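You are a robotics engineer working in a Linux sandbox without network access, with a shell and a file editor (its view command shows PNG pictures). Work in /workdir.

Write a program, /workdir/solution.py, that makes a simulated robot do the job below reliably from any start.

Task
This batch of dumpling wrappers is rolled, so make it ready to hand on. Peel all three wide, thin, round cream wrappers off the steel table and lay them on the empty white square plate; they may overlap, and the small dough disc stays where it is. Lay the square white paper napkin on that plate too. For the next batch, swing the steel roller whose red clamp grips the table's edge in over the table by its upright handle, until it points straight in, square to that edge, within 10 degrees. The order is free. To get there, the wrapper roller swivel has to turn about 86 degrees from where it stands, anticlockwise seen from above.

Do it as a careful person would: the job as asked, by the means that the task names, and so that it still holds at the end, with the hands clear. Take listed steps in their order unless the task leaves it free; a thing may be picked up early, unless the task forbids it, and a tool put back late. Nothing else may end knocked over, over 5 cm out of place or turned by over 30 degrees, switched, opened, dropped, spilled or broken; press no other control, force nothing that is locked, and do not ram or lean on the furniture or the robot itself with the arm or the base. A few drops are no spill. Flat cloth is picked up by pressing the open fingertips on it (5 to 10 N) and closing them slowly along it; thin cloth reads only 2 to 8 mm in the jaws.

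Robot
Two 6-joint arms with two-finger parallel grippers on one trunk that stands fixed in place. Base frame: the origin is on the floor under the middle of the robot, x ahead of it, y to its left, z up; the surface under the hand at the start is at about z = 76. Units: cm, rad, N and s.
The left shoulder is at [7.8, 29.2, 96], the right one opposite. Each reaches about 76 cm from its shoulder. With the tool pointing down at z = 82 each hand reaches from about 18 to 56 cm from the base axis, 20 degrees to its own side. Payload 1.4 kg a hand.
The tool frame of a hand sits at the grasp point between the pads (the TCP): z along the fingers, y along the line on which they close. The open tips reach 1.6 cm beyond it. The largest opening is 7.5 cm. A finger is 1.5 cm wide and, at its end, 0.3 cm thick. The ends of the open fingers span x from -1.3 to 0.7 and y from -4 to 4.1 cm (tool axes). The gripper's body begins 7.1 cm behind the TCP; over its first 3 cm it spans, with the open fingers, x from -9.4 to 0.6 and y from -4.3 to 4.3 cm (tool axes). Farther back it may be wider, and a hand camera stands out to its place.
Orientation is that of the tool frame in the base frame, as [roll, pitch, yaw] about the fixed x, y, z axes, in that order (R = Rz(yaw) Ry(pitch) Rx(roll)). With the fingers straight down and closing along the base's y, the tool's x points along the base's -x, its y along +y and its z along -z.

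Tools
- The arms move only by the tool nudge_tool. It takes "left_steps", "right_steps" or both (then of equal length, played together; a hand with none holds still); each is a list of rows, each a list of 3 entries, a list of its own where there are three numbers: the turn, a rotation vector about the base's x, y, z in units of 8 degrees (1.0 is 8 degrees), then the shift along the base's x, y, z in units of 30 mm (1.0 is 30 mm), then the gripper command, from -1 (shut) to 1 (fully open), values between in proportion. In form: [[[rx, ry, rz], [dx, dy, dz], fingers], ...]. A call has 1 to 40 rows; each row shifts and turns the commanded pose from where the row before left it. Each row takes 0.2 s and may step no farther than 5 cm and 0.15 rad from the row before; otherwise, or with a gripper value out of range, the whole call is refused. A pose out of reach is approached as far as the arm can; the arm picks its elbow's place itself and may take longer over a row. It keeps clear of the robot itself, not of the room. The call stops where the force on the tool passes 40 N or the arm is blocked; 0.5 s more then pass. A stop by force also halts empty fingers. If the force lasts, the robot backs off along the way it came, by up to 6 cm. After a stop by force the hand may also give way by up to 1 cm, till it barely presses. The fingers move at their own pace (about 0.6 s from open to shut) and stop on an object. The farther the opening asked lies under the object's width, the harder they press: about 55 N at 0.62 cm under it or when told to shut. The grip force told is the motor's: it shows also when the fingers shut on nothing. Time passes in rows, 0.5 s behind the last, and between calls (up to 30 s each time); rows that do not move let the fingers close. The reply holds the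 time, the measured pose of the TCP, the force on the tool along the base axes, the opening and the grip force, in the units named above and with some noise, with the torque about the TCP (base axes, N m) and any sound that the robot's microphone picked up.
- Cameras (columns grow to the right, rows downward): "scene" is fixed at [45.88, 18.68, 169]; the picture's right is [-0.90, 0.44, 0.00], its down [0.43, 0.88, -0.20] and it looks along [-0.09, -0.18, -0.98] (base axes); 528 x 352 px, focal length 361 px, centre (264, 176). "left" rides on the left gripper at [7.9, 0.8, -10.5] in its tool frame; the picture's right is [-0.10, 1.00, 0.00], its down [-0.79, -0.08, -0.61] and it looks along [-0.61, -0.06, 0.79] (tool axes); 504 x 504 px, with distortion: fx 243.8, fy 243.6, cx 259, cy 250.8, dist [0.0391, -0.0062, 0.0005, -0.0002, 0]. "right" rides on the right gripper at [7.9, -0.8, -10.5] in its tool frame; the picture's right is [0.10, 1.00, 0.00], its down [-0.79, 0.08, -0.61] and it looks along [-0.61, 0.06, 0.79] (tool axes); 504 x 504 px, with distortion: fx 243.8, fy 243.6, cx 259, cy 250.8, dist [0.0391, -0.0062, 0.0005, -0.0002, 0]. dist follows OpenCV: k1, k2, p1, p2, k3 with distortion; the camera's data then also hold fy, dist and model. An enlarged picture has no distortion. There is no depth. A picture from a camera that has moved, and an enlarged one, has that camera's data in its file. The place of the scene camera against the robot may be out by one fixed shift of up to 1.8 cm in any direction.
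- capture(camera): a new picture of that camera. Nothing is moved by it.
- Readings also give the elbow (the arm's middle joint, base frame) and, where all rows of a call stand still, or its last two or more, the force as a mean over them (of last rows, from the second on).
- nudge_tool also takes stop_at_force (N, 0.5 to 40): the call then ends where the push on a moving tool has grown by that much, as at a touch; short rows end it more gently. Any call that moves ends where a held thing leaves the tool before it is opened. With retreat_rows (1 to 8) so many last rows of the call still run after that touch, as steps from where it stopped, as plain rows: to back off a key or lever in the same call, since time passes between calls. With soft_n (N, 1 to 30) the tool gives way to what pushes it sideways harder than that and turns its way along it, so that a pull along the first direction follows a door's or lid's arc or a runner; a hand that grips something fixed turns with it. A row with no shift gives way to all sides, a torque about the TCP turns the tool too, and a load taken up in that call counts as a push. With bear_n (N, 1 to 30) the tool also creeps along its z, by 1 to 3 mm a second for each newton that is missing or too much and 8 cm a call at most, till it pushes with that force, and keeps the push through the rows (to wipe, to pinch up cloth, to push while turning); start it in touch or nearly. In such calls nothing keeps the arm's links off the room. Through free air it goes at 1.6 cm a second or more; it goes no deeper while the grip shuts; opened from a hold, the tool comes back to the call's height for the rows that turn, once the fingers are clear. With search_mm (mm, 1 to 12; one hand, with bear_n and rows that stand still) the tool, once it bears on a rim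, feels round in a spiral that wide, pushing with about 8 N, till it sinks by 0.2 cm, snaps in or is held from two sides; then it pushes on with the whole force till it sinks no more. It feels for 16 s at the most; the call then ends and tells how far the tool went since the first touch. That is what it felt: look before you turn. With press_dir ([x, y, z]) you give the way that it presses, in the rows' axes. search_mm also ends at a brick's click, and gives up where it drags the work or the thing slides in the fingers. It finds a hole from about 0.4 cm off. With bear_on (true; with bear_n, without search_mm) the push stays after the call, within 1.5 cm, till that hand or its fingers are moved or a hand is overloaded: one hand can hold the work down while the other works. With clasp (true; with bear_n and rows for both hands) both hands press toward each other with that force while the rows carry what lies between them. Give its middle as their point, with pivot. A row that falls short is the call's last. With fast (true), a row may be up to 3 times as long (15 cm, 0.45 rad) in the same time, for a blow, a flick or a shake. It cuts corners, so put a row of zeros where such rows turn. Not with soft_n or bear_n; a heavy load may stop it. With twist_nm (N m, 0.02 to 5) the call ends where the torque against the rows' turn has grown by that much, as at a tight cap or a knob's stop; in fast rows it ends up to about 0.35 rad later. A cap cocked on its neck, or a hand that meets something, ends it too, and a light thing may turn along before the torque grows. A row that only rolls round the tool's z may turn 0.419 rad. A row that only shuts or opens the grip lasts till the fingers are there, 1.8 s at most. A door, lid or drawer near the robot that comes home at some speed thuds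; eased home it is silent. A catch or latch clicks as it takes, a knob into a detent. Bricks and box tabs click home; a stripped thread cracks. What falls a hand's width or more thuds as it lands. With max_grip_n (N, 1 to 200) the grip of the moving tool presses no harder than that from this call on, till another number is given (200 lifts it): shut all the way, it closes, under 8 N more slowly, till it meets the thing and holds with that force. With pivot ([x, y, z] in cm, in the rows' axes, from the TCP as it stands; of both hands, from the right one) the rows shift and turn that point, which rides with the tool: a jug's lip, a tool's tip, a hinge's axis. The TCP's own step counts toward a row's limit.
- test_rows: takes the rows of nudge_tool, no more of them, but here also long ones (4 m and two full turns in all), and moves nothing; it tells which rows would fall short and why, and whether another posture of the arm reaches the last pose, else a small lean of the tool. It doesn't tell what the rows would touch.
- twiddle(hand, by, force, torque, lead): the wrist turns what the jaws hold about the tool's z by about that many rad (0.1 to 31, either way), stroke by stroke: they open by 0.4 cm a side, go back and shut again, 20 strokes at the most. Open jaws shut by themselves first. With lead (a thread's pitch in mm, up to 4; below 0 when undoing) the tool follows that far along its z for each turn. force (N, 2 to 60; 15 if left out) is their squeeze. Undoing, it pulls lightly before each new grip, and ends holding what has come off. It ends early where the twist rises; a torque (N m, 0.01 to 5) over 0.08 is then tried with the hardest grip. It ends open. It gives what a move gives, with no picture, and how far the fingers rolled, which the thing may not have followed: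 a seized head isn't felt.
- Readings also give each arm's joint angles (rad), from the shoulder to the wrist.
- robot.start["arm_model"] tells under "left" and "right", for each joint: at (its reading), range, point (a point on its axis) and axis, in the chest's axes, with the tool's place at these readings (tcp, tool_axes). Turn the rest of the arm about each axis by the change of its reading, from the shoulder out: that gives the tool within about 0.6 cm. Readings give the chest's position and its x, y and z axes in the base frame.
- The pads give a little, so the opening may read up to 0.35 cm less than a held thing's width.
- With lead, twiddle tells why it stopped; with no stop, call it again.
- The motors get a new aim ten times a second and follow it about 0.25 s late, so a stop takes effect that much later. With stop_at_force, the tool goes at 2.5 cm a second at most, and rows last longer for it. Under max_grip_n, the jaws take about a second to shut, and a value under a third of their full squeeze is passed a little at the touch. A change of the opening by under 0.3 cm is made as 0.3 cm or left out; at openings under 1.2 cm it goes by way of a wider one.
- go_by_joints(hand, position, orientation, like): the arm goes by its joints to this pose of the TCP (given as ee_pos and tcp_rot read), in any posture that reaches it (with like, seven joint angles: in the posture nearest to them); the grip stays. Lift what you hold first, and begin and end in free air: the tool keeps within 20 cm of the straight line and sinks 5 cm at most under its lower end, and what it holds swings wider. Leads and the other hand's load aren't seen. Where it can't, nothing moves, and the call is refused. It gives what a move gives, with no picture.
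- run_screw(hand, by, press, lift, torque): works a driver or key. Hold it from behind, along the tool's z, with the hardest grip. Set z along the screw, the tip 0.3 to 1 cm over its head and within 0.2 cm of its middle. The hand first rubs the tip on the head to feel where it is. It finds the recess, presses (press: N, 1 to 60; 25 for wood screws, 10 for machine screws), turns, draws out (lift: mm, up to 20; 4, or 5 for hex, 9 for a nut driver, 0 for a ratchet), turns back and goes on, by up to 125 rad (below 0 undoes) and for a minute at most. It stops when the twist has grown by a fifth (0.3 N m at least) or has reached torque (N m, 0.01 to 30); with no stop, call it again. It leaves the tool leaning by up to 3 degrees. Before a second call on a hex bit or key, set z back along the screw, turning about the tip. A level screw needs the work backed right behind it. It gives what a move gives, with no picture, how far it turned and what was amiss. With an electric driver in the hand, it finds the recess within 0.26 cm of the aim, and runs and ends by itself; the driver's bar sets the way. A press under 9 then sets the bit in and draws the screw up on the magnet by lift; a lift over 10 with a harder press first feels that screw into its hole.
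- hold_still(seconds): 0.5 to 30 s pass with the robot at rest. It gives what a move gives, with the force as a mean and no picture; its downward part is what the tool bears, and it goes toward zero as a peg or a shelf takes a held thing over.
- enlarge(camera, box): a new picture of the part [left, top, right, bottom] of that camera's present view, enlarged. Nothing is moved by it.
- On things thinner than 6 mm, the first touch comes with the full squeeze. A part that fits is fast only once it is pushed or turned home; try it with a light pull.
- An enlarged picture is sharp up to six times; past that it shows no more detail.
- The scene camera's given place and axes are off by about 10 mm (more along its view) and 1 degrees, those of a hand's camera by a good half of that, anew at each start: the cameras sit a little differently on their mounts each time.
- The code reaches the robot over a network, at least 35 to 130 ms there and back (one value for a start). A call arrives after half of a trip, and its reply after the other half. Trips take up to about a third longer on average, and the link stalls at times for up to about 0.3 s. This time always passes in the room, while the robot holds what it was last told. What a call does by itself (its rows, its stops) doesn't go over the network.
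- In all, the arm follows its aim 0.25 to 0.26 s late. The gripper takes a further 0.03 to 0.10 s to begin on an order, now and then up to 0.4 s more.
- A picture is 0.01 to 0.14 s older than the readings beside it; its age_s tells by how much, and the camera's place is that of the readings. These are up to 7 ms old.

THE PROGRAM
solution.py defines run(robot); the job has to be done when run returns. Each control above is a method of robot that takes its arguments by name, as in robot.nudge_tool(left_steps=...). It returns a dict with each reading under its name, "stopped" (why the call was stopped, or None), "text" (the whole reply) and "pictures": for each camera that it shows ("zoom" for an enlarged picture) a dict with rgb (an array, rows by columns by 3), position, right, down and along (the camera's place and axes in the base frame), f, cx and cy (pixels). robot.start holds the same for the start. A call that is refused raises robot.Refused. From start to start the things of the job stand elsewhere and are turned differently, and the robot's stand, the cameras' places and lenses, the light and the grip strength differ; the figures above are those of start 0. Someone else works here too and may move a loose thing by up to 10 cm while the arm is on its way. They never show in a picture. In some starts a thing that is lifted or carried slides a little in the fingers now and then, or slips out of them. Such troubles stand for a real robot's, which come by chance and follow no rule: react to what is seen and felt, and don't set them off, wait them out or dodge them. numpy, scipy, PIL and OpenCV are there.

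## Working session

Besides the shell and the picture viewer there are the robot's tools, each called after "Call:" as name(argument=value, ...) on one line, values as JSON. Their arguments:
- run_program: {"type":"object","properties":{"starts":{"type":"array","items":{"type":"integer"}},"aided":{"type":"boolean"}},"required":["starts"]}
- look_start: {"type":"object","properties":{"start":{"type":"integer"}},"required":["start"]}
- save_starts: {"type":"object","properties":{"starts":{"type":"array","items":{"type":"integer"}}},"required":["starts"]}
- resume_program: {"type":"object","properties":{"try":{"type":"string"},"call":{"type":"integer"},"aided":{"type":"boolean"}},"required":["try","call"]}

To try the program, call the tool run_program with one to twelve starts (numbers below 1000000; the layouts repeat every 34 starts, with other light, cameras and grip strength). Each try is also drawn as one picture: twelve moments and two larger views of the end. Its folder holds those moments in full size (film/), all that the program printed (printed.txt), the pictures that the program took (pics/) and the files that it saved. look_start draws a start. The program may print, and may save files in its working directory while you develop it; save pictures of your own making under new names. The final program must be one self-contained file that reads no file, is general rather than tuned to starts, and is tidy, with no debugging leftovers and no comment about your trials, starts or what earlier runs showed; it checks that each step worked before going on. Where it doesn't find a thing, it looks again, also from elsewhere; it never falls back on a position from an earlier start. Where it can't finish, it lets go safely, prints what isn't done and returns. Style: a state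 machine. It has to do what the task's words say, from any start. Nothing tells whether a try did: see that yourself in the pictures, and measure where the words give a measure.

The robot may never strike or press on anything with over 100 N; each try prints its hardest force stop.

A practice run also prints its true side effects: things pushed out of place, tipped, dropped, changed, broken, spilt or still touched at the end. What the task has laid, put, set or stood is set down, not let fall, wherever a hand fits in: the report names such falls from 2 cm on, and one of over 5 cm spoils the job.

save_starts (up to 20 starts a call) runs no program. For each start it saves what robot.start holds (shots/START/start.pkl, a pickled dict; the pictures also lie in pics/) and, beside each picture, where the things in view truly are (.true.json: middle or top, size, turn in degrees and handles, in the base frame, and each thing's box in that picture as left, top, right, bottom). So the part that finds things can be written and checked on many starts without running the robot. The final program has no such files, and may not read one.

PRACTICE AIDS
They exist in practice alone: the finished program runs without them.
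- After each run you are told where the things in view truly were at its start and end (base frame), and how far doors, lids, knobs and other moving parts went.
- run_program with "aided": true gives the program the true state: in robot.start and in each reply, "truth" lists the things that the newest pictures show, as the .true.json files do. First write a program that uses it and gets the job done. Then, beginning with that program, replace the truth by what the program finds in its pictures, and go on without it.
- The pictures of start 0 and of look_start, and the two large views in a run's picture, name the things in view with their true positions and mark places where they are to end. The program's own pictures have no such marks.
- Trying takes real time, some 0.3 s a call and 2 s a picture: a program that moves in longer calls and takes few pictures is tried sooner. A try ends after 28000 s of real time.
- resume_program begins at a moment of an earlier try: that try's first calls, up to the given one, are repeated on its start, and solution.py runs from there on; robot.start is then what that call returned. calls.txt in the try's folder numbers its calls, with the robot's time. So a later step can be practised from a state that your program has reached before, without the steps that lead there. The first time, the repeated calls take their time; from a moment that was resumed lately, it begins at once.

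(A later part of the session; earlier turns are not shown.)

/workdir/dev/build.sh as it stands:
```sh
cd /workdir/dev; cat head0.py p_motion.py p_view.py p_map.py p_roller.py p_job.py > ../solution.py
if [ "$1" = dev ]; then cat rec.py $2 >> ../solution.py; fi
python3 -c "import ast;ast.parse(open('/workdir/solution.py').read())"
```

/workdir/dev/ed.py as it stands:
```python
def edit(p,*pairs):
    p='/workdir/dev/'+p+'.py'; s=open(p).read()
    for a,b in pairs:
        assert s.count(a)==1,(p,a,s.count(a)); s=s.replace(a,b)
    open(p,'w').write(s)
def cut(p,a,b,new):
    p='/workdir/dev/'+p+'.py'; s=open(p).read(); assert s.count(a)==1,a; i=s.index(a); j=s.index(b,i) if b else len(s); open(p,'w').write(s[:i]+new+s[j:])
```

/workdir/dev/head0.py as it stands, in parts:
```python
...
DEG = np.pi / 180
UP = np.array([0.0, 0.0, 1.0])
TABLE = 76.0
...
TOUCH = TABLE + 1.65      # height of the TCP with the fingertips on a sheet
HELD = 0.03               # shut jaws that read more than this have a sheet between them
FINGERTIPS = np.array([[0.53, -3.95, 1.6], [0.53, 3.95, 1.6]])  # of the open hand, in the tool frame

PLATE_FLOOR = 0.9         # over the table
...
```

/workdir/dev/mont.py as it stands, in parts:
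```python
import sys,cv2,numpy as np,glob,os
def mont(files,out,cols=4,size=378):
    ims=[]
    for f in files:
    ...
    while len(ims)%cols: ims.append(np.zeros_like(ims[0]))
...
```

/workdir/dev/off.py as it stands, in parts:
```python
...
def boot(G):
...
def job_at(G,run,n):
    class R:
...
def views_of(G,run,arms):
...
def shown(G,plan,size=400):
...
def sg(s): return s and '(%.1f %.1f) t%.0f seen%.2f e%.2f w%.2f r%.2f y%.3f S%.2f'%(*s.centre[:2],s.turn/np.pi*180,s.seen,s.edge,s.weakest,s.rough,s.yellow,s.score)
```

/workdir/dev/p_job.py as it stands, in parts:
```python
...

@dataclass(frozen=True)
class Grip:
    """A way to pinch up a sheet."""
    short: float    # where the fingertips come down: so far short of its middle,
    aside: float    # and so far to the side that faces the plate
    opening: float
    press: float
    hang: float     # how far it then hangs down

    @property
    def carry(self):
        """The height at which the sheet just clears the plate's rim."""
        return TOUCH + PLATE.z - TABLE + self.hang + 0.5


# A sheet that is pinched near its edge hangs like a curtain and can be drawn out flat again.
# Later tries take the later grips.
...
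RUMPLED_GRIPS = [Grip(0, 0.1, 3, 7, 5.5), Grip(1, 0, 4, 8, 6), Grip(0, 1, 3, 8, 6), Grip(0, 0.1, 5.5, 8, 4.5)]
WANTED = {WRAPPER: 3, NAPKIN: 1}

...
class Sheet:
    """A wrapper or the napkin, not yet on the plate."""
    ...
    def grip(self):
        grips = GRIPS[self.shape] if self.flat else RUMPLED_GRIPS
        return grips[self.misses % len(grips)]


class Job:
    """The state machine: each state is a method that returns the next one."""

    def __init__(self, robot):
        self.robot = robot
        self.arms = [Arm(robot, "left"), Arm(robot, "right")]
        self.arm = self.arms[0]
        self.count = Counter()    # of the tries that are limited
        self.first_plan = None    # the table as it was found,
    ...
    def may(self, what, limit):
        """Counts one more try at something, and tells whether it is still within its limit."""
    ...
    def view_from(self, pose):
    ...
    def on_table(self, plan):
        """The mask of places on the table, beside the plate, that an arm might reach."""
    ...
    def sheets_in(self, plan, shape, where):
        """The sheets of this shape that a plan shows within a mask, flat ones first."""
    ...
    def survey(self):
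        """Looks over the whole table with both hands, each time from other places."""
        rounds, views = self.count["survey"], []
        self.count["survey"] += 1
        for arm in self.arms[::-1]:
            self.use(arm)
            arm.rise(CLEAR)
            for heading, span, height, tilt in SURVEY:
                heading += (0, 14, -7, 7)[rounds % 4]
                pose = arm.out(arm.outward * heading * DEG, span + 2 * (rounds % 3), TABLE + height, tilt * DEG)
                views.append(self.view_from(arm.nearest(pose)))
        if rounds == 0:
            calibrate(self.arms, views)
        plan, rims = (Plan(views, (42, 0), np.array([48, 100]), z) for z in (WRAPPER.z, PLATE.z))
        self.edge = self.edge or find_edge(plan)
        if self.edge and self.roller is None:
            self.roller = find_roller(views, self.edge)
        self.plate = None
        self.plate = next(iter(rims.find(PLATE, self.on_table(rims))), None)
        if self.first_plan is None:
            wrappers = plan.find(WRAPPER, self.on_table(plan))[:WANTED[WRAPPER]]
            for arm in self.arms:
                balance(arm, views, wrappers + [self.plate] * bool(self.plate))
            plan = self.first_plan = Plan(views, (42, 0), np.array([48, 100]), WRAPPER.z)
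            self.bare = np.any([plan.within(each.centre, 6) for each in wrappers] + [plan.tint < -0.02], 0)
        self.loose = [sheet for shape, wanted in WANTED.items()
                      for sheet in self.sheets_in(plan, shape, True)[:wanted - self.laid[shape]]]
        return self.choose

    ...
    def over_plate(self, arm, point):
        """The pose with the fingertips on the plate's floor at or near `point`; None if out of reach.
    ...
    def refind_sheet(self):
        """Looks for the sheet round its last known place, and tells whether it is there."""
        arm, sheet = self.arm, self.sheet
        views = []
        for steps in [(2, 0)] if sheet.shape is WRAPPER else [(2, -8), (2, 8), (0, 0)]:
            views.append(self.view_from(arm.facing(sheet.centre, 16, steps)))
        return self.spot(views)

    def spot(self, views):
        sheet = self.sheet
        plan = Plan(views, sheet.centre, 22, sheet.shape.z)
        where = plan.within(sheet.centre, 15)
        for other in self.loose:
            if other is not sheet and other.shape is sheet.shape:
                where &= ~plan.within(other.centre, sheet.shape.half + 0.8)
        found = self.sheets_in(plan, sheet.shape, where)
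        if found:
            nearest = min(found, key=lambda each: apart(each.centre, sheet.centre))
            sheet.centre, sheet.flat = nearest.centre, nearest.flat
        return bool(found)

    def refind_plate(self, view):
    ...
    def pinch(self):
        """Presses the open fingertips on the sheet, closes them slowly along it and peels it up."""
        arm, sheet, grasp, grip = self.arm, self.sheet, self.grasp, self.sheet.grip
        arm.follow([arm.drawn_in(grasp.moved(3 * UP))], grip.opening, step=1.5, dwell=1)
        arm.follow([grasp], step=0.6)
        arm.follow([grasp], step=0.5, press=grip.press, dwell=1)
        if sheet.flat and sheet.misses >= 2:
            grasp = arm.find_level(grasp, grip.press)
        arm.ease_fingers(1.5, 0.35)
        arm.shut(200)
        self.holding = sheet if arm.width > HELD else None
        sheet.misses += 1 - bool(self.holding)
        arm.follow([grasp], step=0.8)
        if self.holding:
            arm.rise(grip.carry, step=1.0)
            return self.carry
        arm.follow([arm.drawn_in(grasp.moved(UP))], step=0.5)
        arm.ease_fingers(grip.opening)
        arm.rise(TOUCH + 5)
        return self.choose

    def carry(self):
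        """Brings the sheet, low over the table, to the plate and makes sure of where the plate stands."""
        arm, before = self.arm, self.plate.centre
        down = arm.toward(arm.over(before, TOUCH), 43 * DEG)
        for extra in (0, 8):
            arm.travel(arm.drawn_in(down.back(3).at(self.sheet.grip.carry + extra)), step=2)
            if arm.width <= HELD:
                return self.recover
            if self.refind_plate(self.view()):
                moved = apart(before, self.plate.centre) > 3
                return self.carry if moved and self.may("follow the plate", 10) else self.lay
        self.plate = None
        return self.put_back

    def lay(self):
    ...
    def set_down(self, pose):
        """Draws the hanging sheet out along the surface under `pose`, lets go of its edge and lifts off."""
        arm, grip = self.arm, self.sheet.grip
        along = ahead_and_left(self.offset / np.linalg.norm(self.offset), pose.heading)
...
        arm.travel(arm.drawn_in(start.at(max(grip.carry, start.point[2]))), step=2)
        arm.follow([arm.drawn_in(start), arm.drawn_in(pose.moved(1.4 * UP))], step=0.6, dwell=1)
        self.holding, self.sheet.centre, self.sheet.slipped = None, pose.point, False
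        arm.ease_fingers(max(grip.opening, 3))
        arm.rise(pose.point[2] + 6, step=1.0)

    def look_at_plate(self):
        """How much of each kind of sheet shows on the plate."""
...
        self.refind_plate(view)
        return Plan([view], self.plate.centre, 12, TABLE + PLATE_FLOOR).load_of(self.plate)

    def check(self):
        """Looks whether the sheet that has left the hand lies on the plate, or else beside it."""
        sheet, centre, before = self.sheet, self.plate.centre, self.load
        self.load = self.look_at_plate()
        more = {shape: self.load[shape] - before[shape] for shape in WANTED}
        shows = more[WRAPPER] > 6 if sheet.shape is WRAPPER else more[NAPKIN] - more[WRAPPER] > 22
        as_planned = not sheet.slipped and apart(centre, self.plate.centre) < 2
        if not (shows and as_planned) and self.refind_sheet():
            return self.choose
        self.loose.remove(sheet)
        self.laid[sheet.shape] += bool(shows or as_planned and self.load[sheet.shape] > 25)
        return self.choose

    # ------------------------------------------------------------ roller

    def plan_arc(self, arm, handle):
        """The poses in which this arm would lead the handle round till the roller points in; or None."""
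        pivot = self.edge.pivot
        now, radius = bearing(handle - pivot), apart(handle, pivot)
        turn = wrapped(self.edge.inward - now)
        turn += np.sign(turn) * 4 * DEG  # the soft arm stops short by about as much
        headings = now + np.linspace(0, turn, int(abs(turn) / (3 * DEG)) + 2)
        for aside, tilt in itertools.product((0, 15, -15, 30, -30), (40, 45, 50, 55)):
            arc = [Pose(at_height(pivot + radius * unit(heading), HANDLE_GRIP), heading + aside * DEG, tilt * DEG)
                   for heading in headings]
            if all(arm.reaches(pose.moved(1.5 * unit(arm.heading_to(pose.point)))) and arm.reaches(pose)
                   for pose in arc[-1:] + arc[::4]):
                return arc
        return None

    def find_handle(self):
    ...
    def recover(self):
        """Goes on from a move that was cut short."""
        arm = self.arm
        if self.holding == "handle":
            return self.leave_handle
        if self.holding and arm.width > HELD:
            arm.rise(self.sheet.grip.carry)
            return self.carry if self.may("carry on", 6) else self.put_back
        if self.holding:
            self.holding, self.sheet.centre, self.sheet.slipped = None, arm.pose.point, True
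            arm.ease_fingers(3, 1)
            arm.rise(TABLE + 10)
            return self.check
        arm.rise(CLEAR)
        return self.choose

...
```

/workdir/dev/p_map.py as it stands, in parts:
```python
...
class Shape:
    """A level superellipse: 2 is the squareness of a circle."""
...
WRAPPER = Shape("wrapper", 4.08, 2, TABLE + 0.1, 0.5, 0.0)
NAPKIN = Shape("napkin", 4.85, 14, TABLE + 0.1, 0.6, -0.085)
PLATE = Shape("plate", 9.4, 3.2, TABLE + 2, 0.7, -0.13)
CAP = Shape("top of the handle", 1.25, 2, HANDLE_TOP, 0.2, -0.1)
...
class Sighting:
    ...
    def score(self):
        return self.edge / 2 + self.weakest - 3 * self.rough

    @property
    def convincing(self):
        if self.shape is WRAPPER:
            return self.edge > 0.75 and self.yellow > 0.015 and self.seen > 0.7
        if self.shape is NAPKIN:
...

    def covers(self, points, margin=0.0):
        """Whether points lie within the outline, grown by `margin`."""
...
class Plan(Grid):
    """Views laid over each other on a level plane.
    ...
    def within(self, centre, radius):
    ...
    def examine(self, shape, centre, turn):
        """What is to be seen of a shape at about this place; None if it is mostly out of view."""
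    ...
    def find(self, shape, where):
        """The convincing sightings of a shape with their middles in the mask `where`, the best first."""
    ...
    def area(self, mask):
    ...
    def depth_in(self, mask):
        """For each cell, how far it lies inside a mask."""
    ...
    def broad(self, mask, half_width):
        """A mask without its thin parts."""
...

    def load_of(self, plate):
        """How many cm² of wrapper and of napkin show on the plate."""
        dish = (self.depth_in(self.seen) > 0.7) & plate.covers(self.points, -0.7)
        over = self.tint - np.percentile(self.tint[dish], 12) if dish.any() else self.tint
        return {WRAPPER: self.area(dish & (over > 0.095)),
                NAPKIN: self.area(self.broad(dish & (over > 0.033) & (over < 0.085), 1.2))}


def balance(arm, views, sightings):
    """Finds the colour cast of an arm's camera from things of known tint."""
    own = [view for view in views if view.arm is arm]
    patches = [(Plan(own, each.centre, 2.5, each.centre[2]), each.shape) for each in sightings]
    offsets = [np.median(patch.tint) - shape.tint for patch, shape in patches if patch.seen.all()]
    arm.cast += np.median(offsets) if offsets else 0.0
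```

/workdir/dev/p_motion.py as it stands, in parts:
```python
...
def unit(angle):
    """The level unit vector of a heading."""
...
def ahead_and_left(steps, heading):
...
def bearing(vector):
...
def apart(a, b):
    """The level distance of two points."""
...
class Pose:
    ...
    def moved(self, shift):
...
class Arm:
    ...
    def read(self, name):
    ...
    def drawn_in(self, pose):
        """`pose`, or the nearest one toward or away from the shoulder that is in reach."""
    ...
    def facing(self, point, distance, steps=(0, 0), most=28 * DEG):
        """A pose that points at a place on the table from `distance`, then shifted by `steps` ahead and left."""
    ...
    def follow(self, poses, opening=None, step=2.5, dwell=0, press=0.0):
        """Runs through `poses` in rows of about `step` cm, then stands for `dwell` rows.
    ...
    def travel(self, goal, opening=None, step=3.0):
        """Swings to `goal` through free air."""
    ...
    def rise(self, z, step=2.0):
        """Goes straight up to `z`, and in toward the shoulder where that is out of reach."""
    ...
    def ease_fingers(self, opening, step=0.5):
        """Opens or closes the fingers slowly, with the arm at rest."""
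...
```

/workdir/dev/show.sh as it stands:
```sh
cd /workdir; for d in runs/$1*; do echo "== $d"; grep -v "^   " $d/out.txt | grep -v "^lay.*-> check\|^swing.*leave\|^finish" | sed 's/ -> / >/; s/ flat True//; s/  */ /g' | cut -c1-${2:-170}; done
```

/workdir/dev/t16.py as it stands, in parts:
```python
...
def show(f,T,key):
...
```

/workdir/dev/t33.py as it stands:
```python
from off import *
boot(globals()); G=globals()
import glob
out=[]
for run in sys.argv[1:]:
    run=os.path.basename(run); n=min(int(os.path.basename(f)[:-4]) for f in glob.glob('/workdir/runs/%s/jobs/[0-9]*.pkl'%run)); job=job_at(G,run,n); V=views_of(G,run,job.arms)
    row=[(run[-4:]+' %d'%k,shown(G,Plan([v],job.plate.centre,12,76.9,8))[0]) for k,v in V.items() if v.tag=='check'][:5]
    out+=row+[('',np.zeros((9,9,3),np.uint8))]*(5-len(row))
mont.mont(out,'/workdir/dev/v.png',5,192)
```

```bash
cd /workdir
cat > dev/t34.py <<'E'
from off import *
boot(globals()); G=globals()
run='021_start1040'; job=job_at(G,run,34); V=views_of(G,run,job.arms); print([(k,v.tag[0]) for k,v in V.items() if v.tag!='survey'])
K=[k for k,v in V.items() if v.tag=='check']; S=[k for k,v in V.items() if v.tag=='survey']
out=[(str(k),shown(G,Plan([V[k]],job.plate.centre,15,76.9,8))[0]) for k in K[:-3]]
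c=np.array([64.2,1.2,76.1])
for ks in (K[-3:],S[16:32]):
    plan=Plan([V[k] for k in ks],c,16,76.1); out+=[('p',x) for x in shown(G,plan)]; print([sg(plan.examine(NAPKIN,c,t*DEG)) for t in (0,15)])
out+=[('first',x) for x in shown(G,Plan([V[k] for k in S[:16]],c,16,76.1))]
mont.mont(out,'/workdir/dev/v.png',5,250)
E
cd dev; python3 t34.py
```

```text
[(46, 'l'), (48, 'l'), (65, 'c'), (69, 'c'), (71, 'l'), (74, 'l'), (85, 'c'), (94, 'c'), (96, 'l'), (99, 'l'), (112, 'l'), (114, 'l'), (130, 'c'), (132, 'c'), (135, 'l'), (137, 'l'), (149, 'l'), (152, 'l'), (164, 'l'), (166, 'l'), (191, 'c'), (193, 'c'), (199, 'l'), (201, 'l'), (203, 'l'), (205, 'l'), (220, 'c'), (222, 'c'), (224, 'c'), (226, 'c'), (340, 'f'), (353, 'f')]
['(64.3 1.3) t0 seen1.00 e0.54 w0.35 r0.43 y0.047 S-0.66', '(64.6 1.1) t15 seen1.00 e0.55 w0.17 r0.43 y0.046 S-0.85']
['(64.1 1.0) t0 seen1.00 e0.46 w0.34 r0.41 y0.020 S-0.66', '(64.4 1.1) t15 seen1.00 e0.41 w0.20 r0.41 y0.020 S-0.81']
```

View /workdir/dev/v.png

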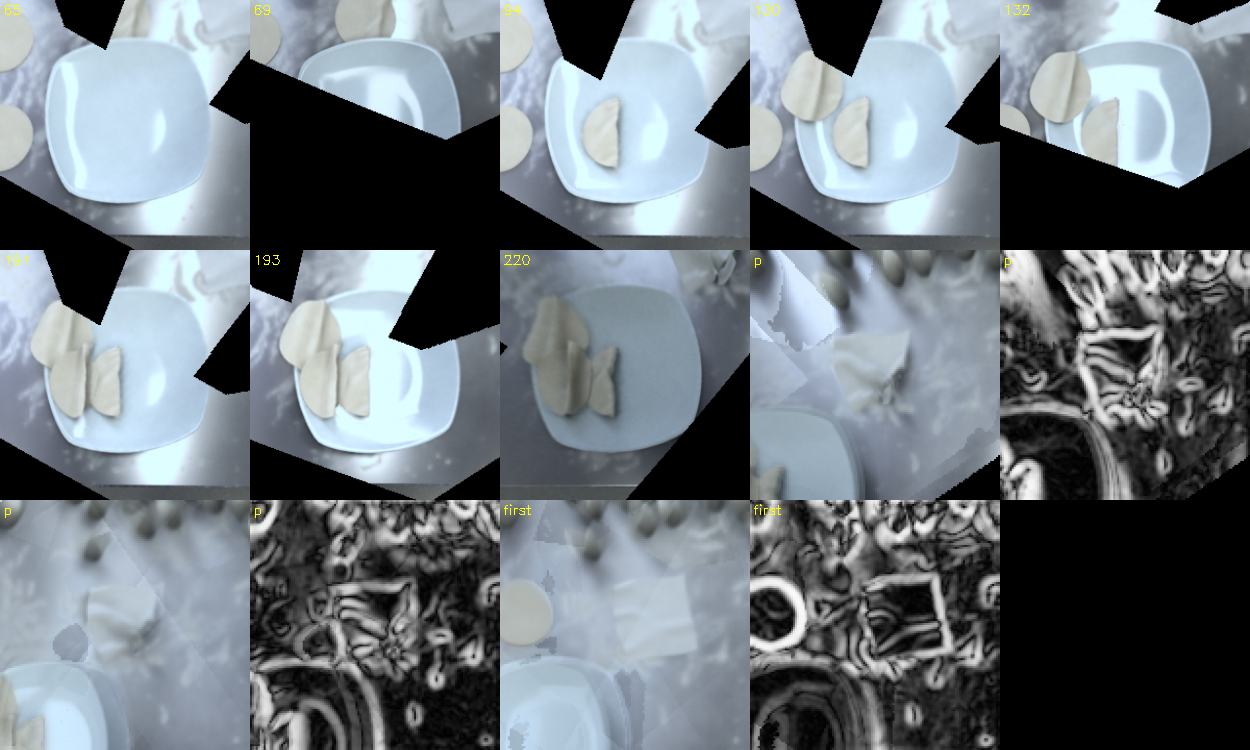

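```bash
cd /workdir/dev
python3 - <<'E'
from ed import *
edit('p_map',
('PLATE = Shape(','RUMPLED_NAPKIN = Shape("rumpled napkin", 4.4, 6, TABLE + 0.3, 0.9, NAPKIN.tint)\nPLATE = Shape('),
("        return self.edge / 2 + self.weakest - 3 * self.rough\n","        return self.edge / 2 + self.weakest - 3 * self.rough * (self.shape is not RUMPLED_NAPKIN)\n"),
("        if self.shape is NAPKIN:\n            return self.score > 0.03 and abs(self.tint - NAPKIN.tint) < 0.045 and self.seen > 0.7\n        return self.edge > 0.58 and self.yellow < 0.04\n",
"""        if self.shape is PLATE:
            return self.edge > 0.58 and self.yellow < 0.04
        least = 0.03 if self.shape is NAPKIN else 0.4
        return self.score > least and abs(self.tint - NAPKIN.tint) < 0.045 and self.seen > 0.7
"""))
cut('p_map',"    def load_of(self","def balance",'''    def sheets_on(self, plate):
        """The masks of what shows of wrappers and of the napkin on the plate."""
        dish = (self.depth_in(self.seen) > 0.7) & plate.covers(self.points, -0.7)
        over = self.tint - np.percentile(self.tint[dish], 12) if dish.any() else self.tint
        return {WRAPPER: dish & (over > 0.095), NAPKIN: self.broad(dish & (over > 0.033) & (over < 0.085), 1.2)}

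    def load_of(self, plate):
        """How many cm² of each kind of sheet show on the plate."""
        return {shape: self.area(mask) for shape, mask in self.sheets_on(plate).items()}

    def overhang(self, plate, shape):
        """Where a sheet lies across the plate's rim, and its nearest point on the plate's floor; or None."""
        mask = self.sheets_on(plate)[shape]
        on_rim = mask & ~plate.covers(self.points, -1.3)
        on_floor = self.points[(self.depth_in(mask) > 0.7) & plate.covers(self.points, -3)]
        if self.area(on_rim) < 2.5 or len(on_floor) == 0:
            return None
        place = self.points[on_rim].mean(0)
        return place, on_floor[np.linalg.norm(on_floor - place, axis=1).argmin()]


''')
cut('p_job',"@dataclass(frozen=True)\nclass Grip","WANTED =",'''@dataclass(frozen=True)
class Grip:
    """A way to pinch up a sheet."""
    short: float    # where the fingertips come down: so far short of its middle,
    aside: float    # and so far to the side that faces the plate
    opening: float
    press: float


# A sheet that is pinched near its edge hangs like a curtain and can be drawn out flat again.
# The grips for flat and for rumpled sheets; later tries take the later, wider ones.
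GRIPS = {(WRAPPER, True): [Grip(0, 2.1, 2.5, 8), Grip(0, 1.8, 3, 8), Grip(0, 1.4, 3.8, 9), Grip(0, 0.5, 5.5, 8)],
         (WRAPPER, False): [Grip(0, 1.5, 2.5, 7), Grip(0, 0.8, 3.3, 8), Grip(0, 0.3, 5, 8)],
         (NAPKIN, True): [Grip(3.5, 0, 3, 7), Grip(3, 0, 3, 9), Grip(2.5, 0, 4.5, 9), Grip(1, 0, 6, 8)],
         (NAPKIN, False): [Grip(2, 0, 3, 7), Grip(0.5, 0, 4, 8), Grip(1, 2, 3.5, 8), Grip(0.5, 0, 6.5, 8)]}
''')
cut('p_job',"        grips = GRIPS[self.shape] if","class Job:",'''        grips = GRIPS[self.shape, self.flat]
        return grips[self.misses % len(grips)]

    @property
    def hang(self):
        """How far it hangs down from the fingertips."""
        grip = self.grip
        return max(self.shape.half + grip.short + grip.aside - (grip.opening / 2 if grip.aside else 0.3), 3)

    @property
    def carry_height(self):
        """The height of the hand at which it just clears the plate's rim."""
        return TOUCH + PLATE.z - TABLE + self.hang + 0.5


''')
s=open('p_job.py').read()
s=s.replace("self.sheet.grip.carry","self.sheet.carry_height").replace("arm.rise(grip.carry,","arm.rise(sheet.carry_height,")
open('p_job.py','w').write(s)
edit('head0',("FINGERTIPS =","TOO_THICK = 1.2           # and with more than this, it is something else\nFINGERTIPS ="))
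edit('p_job',
("        found = self.sheets_in(plan, sheet.shape, where)\n","""        found = self.sheets_in(plan, sheet.shape, where)
        if not found and sheet.shape is NAPKIN and len(views) > 1:
            where = self.on_table(plan) & plan.within(sheet.centre, 7)
            found = [Sheet(NAPKIN, each.centre, flat=False) for each in plan.find(RUMPLED_NAPKIN, where)[:1]]
"""),
("        if sheet.flat and sheet.misses >= 2:\n","        if sheet.flat and (sheet.shape is WRAPPER or sheet.misses):\n"),
("""        self.holding = sheet if arm.width > HELD else None
        sheet.misses += 1 - bool(self.holding)
""","""        if HELD < arm.width < TOO_THICK:
            self.holding = sheet
        else:
            sheet.misses += 1
"""),
("""        arm.follow([arm.drawn_in(grasp.moved(UP))], step=0.5)
        arm.ease_fingers(grip.opening)
        arm.rise(TOUCH + 5)
        return self.choose
""","""        if arm.width <= HELD:
            arm.follow([arm.drawn_in(grasp.moved(UP))], step=0.5)
        arm.ease_fingers(grip.opening + 0.5)
        arm.rise(TOUCH + 6)
        if self.plate.covers(grasp.point):
            return self.check
        return self.survey if sheet.misses == 6 else self.choose
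"""),
("""        arm, grip = self.arm, self.sheet.grip
        along =""","""        arm, sheet = self.arm, self.sheet
        along ="""),
("start = pose.moved((grip.hang + 0.3) * UP - min(grip.hang + 3.5, 8) * along)","start = pose.moved((sheet.hang + 0.3) * UP - min(sheet.hang + 3.5, 8) * along)"),
("max(grip.carry, start.point[2])","max(sheet.carry_height, start.point[2])"),
("""        self.holding, self.sheet.centre, self.sheet.slipped = None, pose.point, False
        arm.ease_fingers(max(grip.opening, 3))
        arm.rise(pose.point[2] + 6, step=1.0)
""","""        self.let_go(slipped=False)

    def let_go(self, slipped):
        """Opens the fingers, notes where the sheet should now lie and lifts the hand off it."""
        arm, sheet, pose = self.arm, self.sheet, self.arm.pose
        sheet.centre, sheet.slipped = pose.point - ahead_and_left(self.offset, pose.heading), slipped
        self.holding = None
        arm.ease_fingers(max(sheet.grip.opening, 3))
        arm.rise(TOUCH + 7, step=1.0)
"""),
("""            self.holding, self.sheet.centre, self.sheet.slipped = None, arm.pose.point, True
            arm.ease_fingers(3, 1)
            arm.rise(TABLE + 10)
""","""            self.let_go(slipped=True)
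"""),
("""        self.loose = [sheet for shape, wanted in WANTED.items()
                      for sheet in self.sheets_in(plan, shape, True)[:wanted - self.laid[shape]]]
""","""        known, self.loose = self.loose, []
        for shape, wanted in WANTED.items():
            found = self.sheets_in(plan, shape, True) or [sheet for sheet in known if sheet.shape is shape]
            self.loose += found[:wanted - self.laid[shape]]
"""))
cut('p_job',"    def look_at_plate","    # ------------------------------------------------------------ roller",'''    def look_at_plate(self):
        """The plan of the plate, wherever it now stands."""
        view = self.view_from(self.arm.facing(self.plate.centre, 18, (2, 0)))
        self.refind_plate(view)
        return Plan([view], self.plate.centre, 12, TABLE + PLATE_FLOOR)

    def check(self):
        """Looks whether the sheet that has left the hand lies on the plate, across its rim or beside it."""
        sheet, centre = self.sheet, self.plate.centre
        plan = self.look_at_plate()
        load = plan.load_of(self.plate)
        more = {shape: load[shape] - self.load[shape] for shape in WANTED}
        shows = more[WRAPPER] > 6 if sheet.shape is WRAPPER else more[NAPKIN] - more[WRAPPER] > 22
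        as_planned = not sheet.slipped and apart(centre, self.plate.centre) < 2
        if not (shows and as_planned):
            overhang = plan.overhang(self.plate, sheet.shape)
            if shows and overhang and self.may("draw in", 8) and self.plan_drawing_in(*overhang):
                return self.pinch
            if self.refind_sheet():
                return self.choose
        self.loose.remove(sheet)
        if shows or as_planned and load[sheet.shape] > 25:
            self.laid[sheet.shape] += 1
            self.load = load
        return self.choose

    def plan_drawing_in(self, on_rim, on_floor):
        """Plans to take a sheet that lies across the rim by its inner part; tells whether that is in reach."""
        arm, sheet = self.arm, self.sheet
        if grasp := self.over_plate(arm, on_floor):
            self.grasp, self.offset = grasp, 2.5 * unit(bearing(on_floor - on_rim) - grasp.heading)[:2]
            sheet.flat, sheet.slipped = False, True
            arm.travel(arm.drawn_in(grasp.moved(7 * UP)))
        return grasp is not None

''')
E
grep -n "grip\.hang\|grip\.carry" p_job.py; cat > t35.py <<'E'
from off import *
boot(globals()); G=globals()
run='021_start1040'; job=job_at(G,run,34); V=views_of(G,run,job.arms)
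plan=Plan([V[k] for k in (222,224,226)],np.array([62.2,0,76]),22,76.1); print([sg(s) for s in plan.find(RUMPLED_NAPKIN,job.on_table(plan))][:5])
for k in (94,130,191,220):
    plan=Plan([V[k]],job.plate.centre,12,76.9); print(k,[round(x) for x in plan.load_of(job.plate).values()],plan.overhang(job.plate,WRAPPER),plan.overhang(job.plate,NAPKIN))
E
python3 t35.py; sed -i "s/^PLAN=.*/PLAN={('wrapper',0):(1,.2),('wrapper',1):(1,.5),('wrapper',2):(1,.35),('napkin',0):(2,.2,.45)}/; s/sheet.grip.carry/sheet.carry_height/" x4.py; sh build.sh dev x4.py
```

```text
248:            arm.rise(grip.carry, step=1.0)
260:            arm.travel(arm.drawn_in(down.back(3).at(self.sheet.grip.carry + extra)), step=2)
290:        start = pose.moved((grip.hang + 0.3) * UP - min(grip.hang + 3.5, 8) * along)
291:        arm.travel(arm.drawn_in(start.at(max(grip.carry, start.point[2]))), step=2)
386:            arm.rise(self.sheet.grip.carry)  File "<stdin>", line 103
    ""","""        self.let_go(slipped=False)
        ^^^^^^^^^^^^^^^^^^^^^^^^^^^^^^^^^^^^^
SyntaxError: invalid syntax. Perhaps you forgot a comma?
Traceback (most recent call last):
  File "/workdir/dev/t35.py", line 4, in <module>
    plan=Plan([V[k] for k in (222,224,226)],np.array([62.2,0,76]),22,76.1); print([sg(s) for s in plan.find(RUMPLED_NAPKIN,job.on_table(plan))][:5])
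                                                                                                            ^^^^^^^^^^^^^^
NameError: name 'RUMPLED_NAPKIN' is not defined
```

```bash
cd /workdir; ls; ls dev runs; wc -l dev/*.py
```

```text
dev
pics
runs
shots
solution.py
start0
dev:
build.sh
cal2.pkl
calib.pkl
common.py
crop.py
data.py
e1.py
e2.py
e3.py
e4.py
e5.py
e6.py
e7.py
e8.py
e9.py
ed.py
h.png
head0.py
kin.py
left_med.png
lib0.py
m0.png
m18.png
m27.png
m9.png
mock.py
mont.py
off.py
p_job.py
p_job_v1.py
p_map.py
p_map_v1.py
p_motion.py
p_motion_v1.py
p_roller.py
p_view.py
plot.py
rec.py
right_med.png
runmock.py
show.sh
t1.py
t10.py
t11.py
t12.py
t13.py
t14.py
t15.py
t16.py
t17.py
t18.py
t19.py
t2.py
t20.py
t21.py
t22.py
t23.py
t24.py
t25.py
t26.py
t27.py
t28.py
t29.py
t3.py
t30.py
t31.py
t32.py
t33.py
t34.py
t35.py
t4.py
t5.pkl
t5.py
t6.py
t7.py
t8.py
t9.py
v.png
vis0.py
vis1.py
x1.py
x2.py
x3.py
x4.py

runs:
003_start0
004_start2
005_start12
005_start2
005_start20
005_start23
005_start27
005_start31
006_start12
006_start2
006_start27
007_start12
007_start20
007_start27
008_start12
008_start2
008_start20
008_start31
009_start20
010_start0
010_start121
010_start150
010_start20
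010_start21
010_start23
010_start24
010_start36
010_start52
010_start61
010_start65
010_start77
011_start0
012_start121
012_start20
012_start21
012_start23
012_start24
012_start36
012_start52
012_start61
012_start65
012_start77
013_start20
014_start1000
015_start1022
015_start1038
015_start1040
016_start1000
017_start1000
018_start1000
019_start1040
019_start1043
020_start1043
021_start1040
    10 dev/common.py
     3 dev/crop.py
    30 dev/data.py
    24 dev/e1.py
    40 dev/e2.py
    30 dev/e3.py
    47 dev/e4.py
    30 dev/e5.py
    53 dev/e6.py
    10 dev/e7.py
    35 dev/e8.py
    18 dev/e9.py
     7 dev/ed.py
    32 dev/head0.py
    29 dev/kin.py
    40 dev/lib0.py
    25 dev/mock.py
    10 dev/mont.py
    34 dev/off.py
   414 dev/p_job.py
   374 dev/p_job_v1.py
   205 dev/p_map.py
   183 dev/p_map_v1.py
   349 dev/p_motion.py
   226 dev/p_motion_v1.py
    72 dev/p_roller.py
   203 dev/p_view.py
    14 dev/plot.py
    67 dev/rec.py
     8 dev/runmock.py
    17 dev/t1.py
    29 dev/t10.py
    10 dev/t11.py
    15 dev/t12.py
    15 dev/t13.py
    11 dev/t14.py
    10 dev/t15.py
    14 dev/t16.py
    17 dev/t17.py
    20 dev/t18.py
    18 dev/t19.py
    24 dev/t2.py
    20 dev/t20.py
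    10 dev/t21.py
    11 dev/t22.py
     8 dev/t23.py
    12 dev/t24.py
    17 dev/t25.py
    21 dev/t26.py
    16 dev/t27.py
     6 dev/t28.py
    15 dev/t29.py
    12 dev/t3.py
     8 dev/t30.py
    22 dev/t31.py
    11 dev/t32.py
     9 dev/t33.py
    10 dev/t34.py
     6 dev/t35.py
    15 dev/t4.py
    22 dev/t5.py
     6 dev/t6.py
    33 dev/t7.py
    37 dev/t8.py
     9 dev/t9.py
    13 dev/vis0.py
    87 dev/vis1.py
    32 dev/x1.py
    13 dev/x2.py
    32 dev/x3.py
    12 dev/x4.py
  3347 total
```

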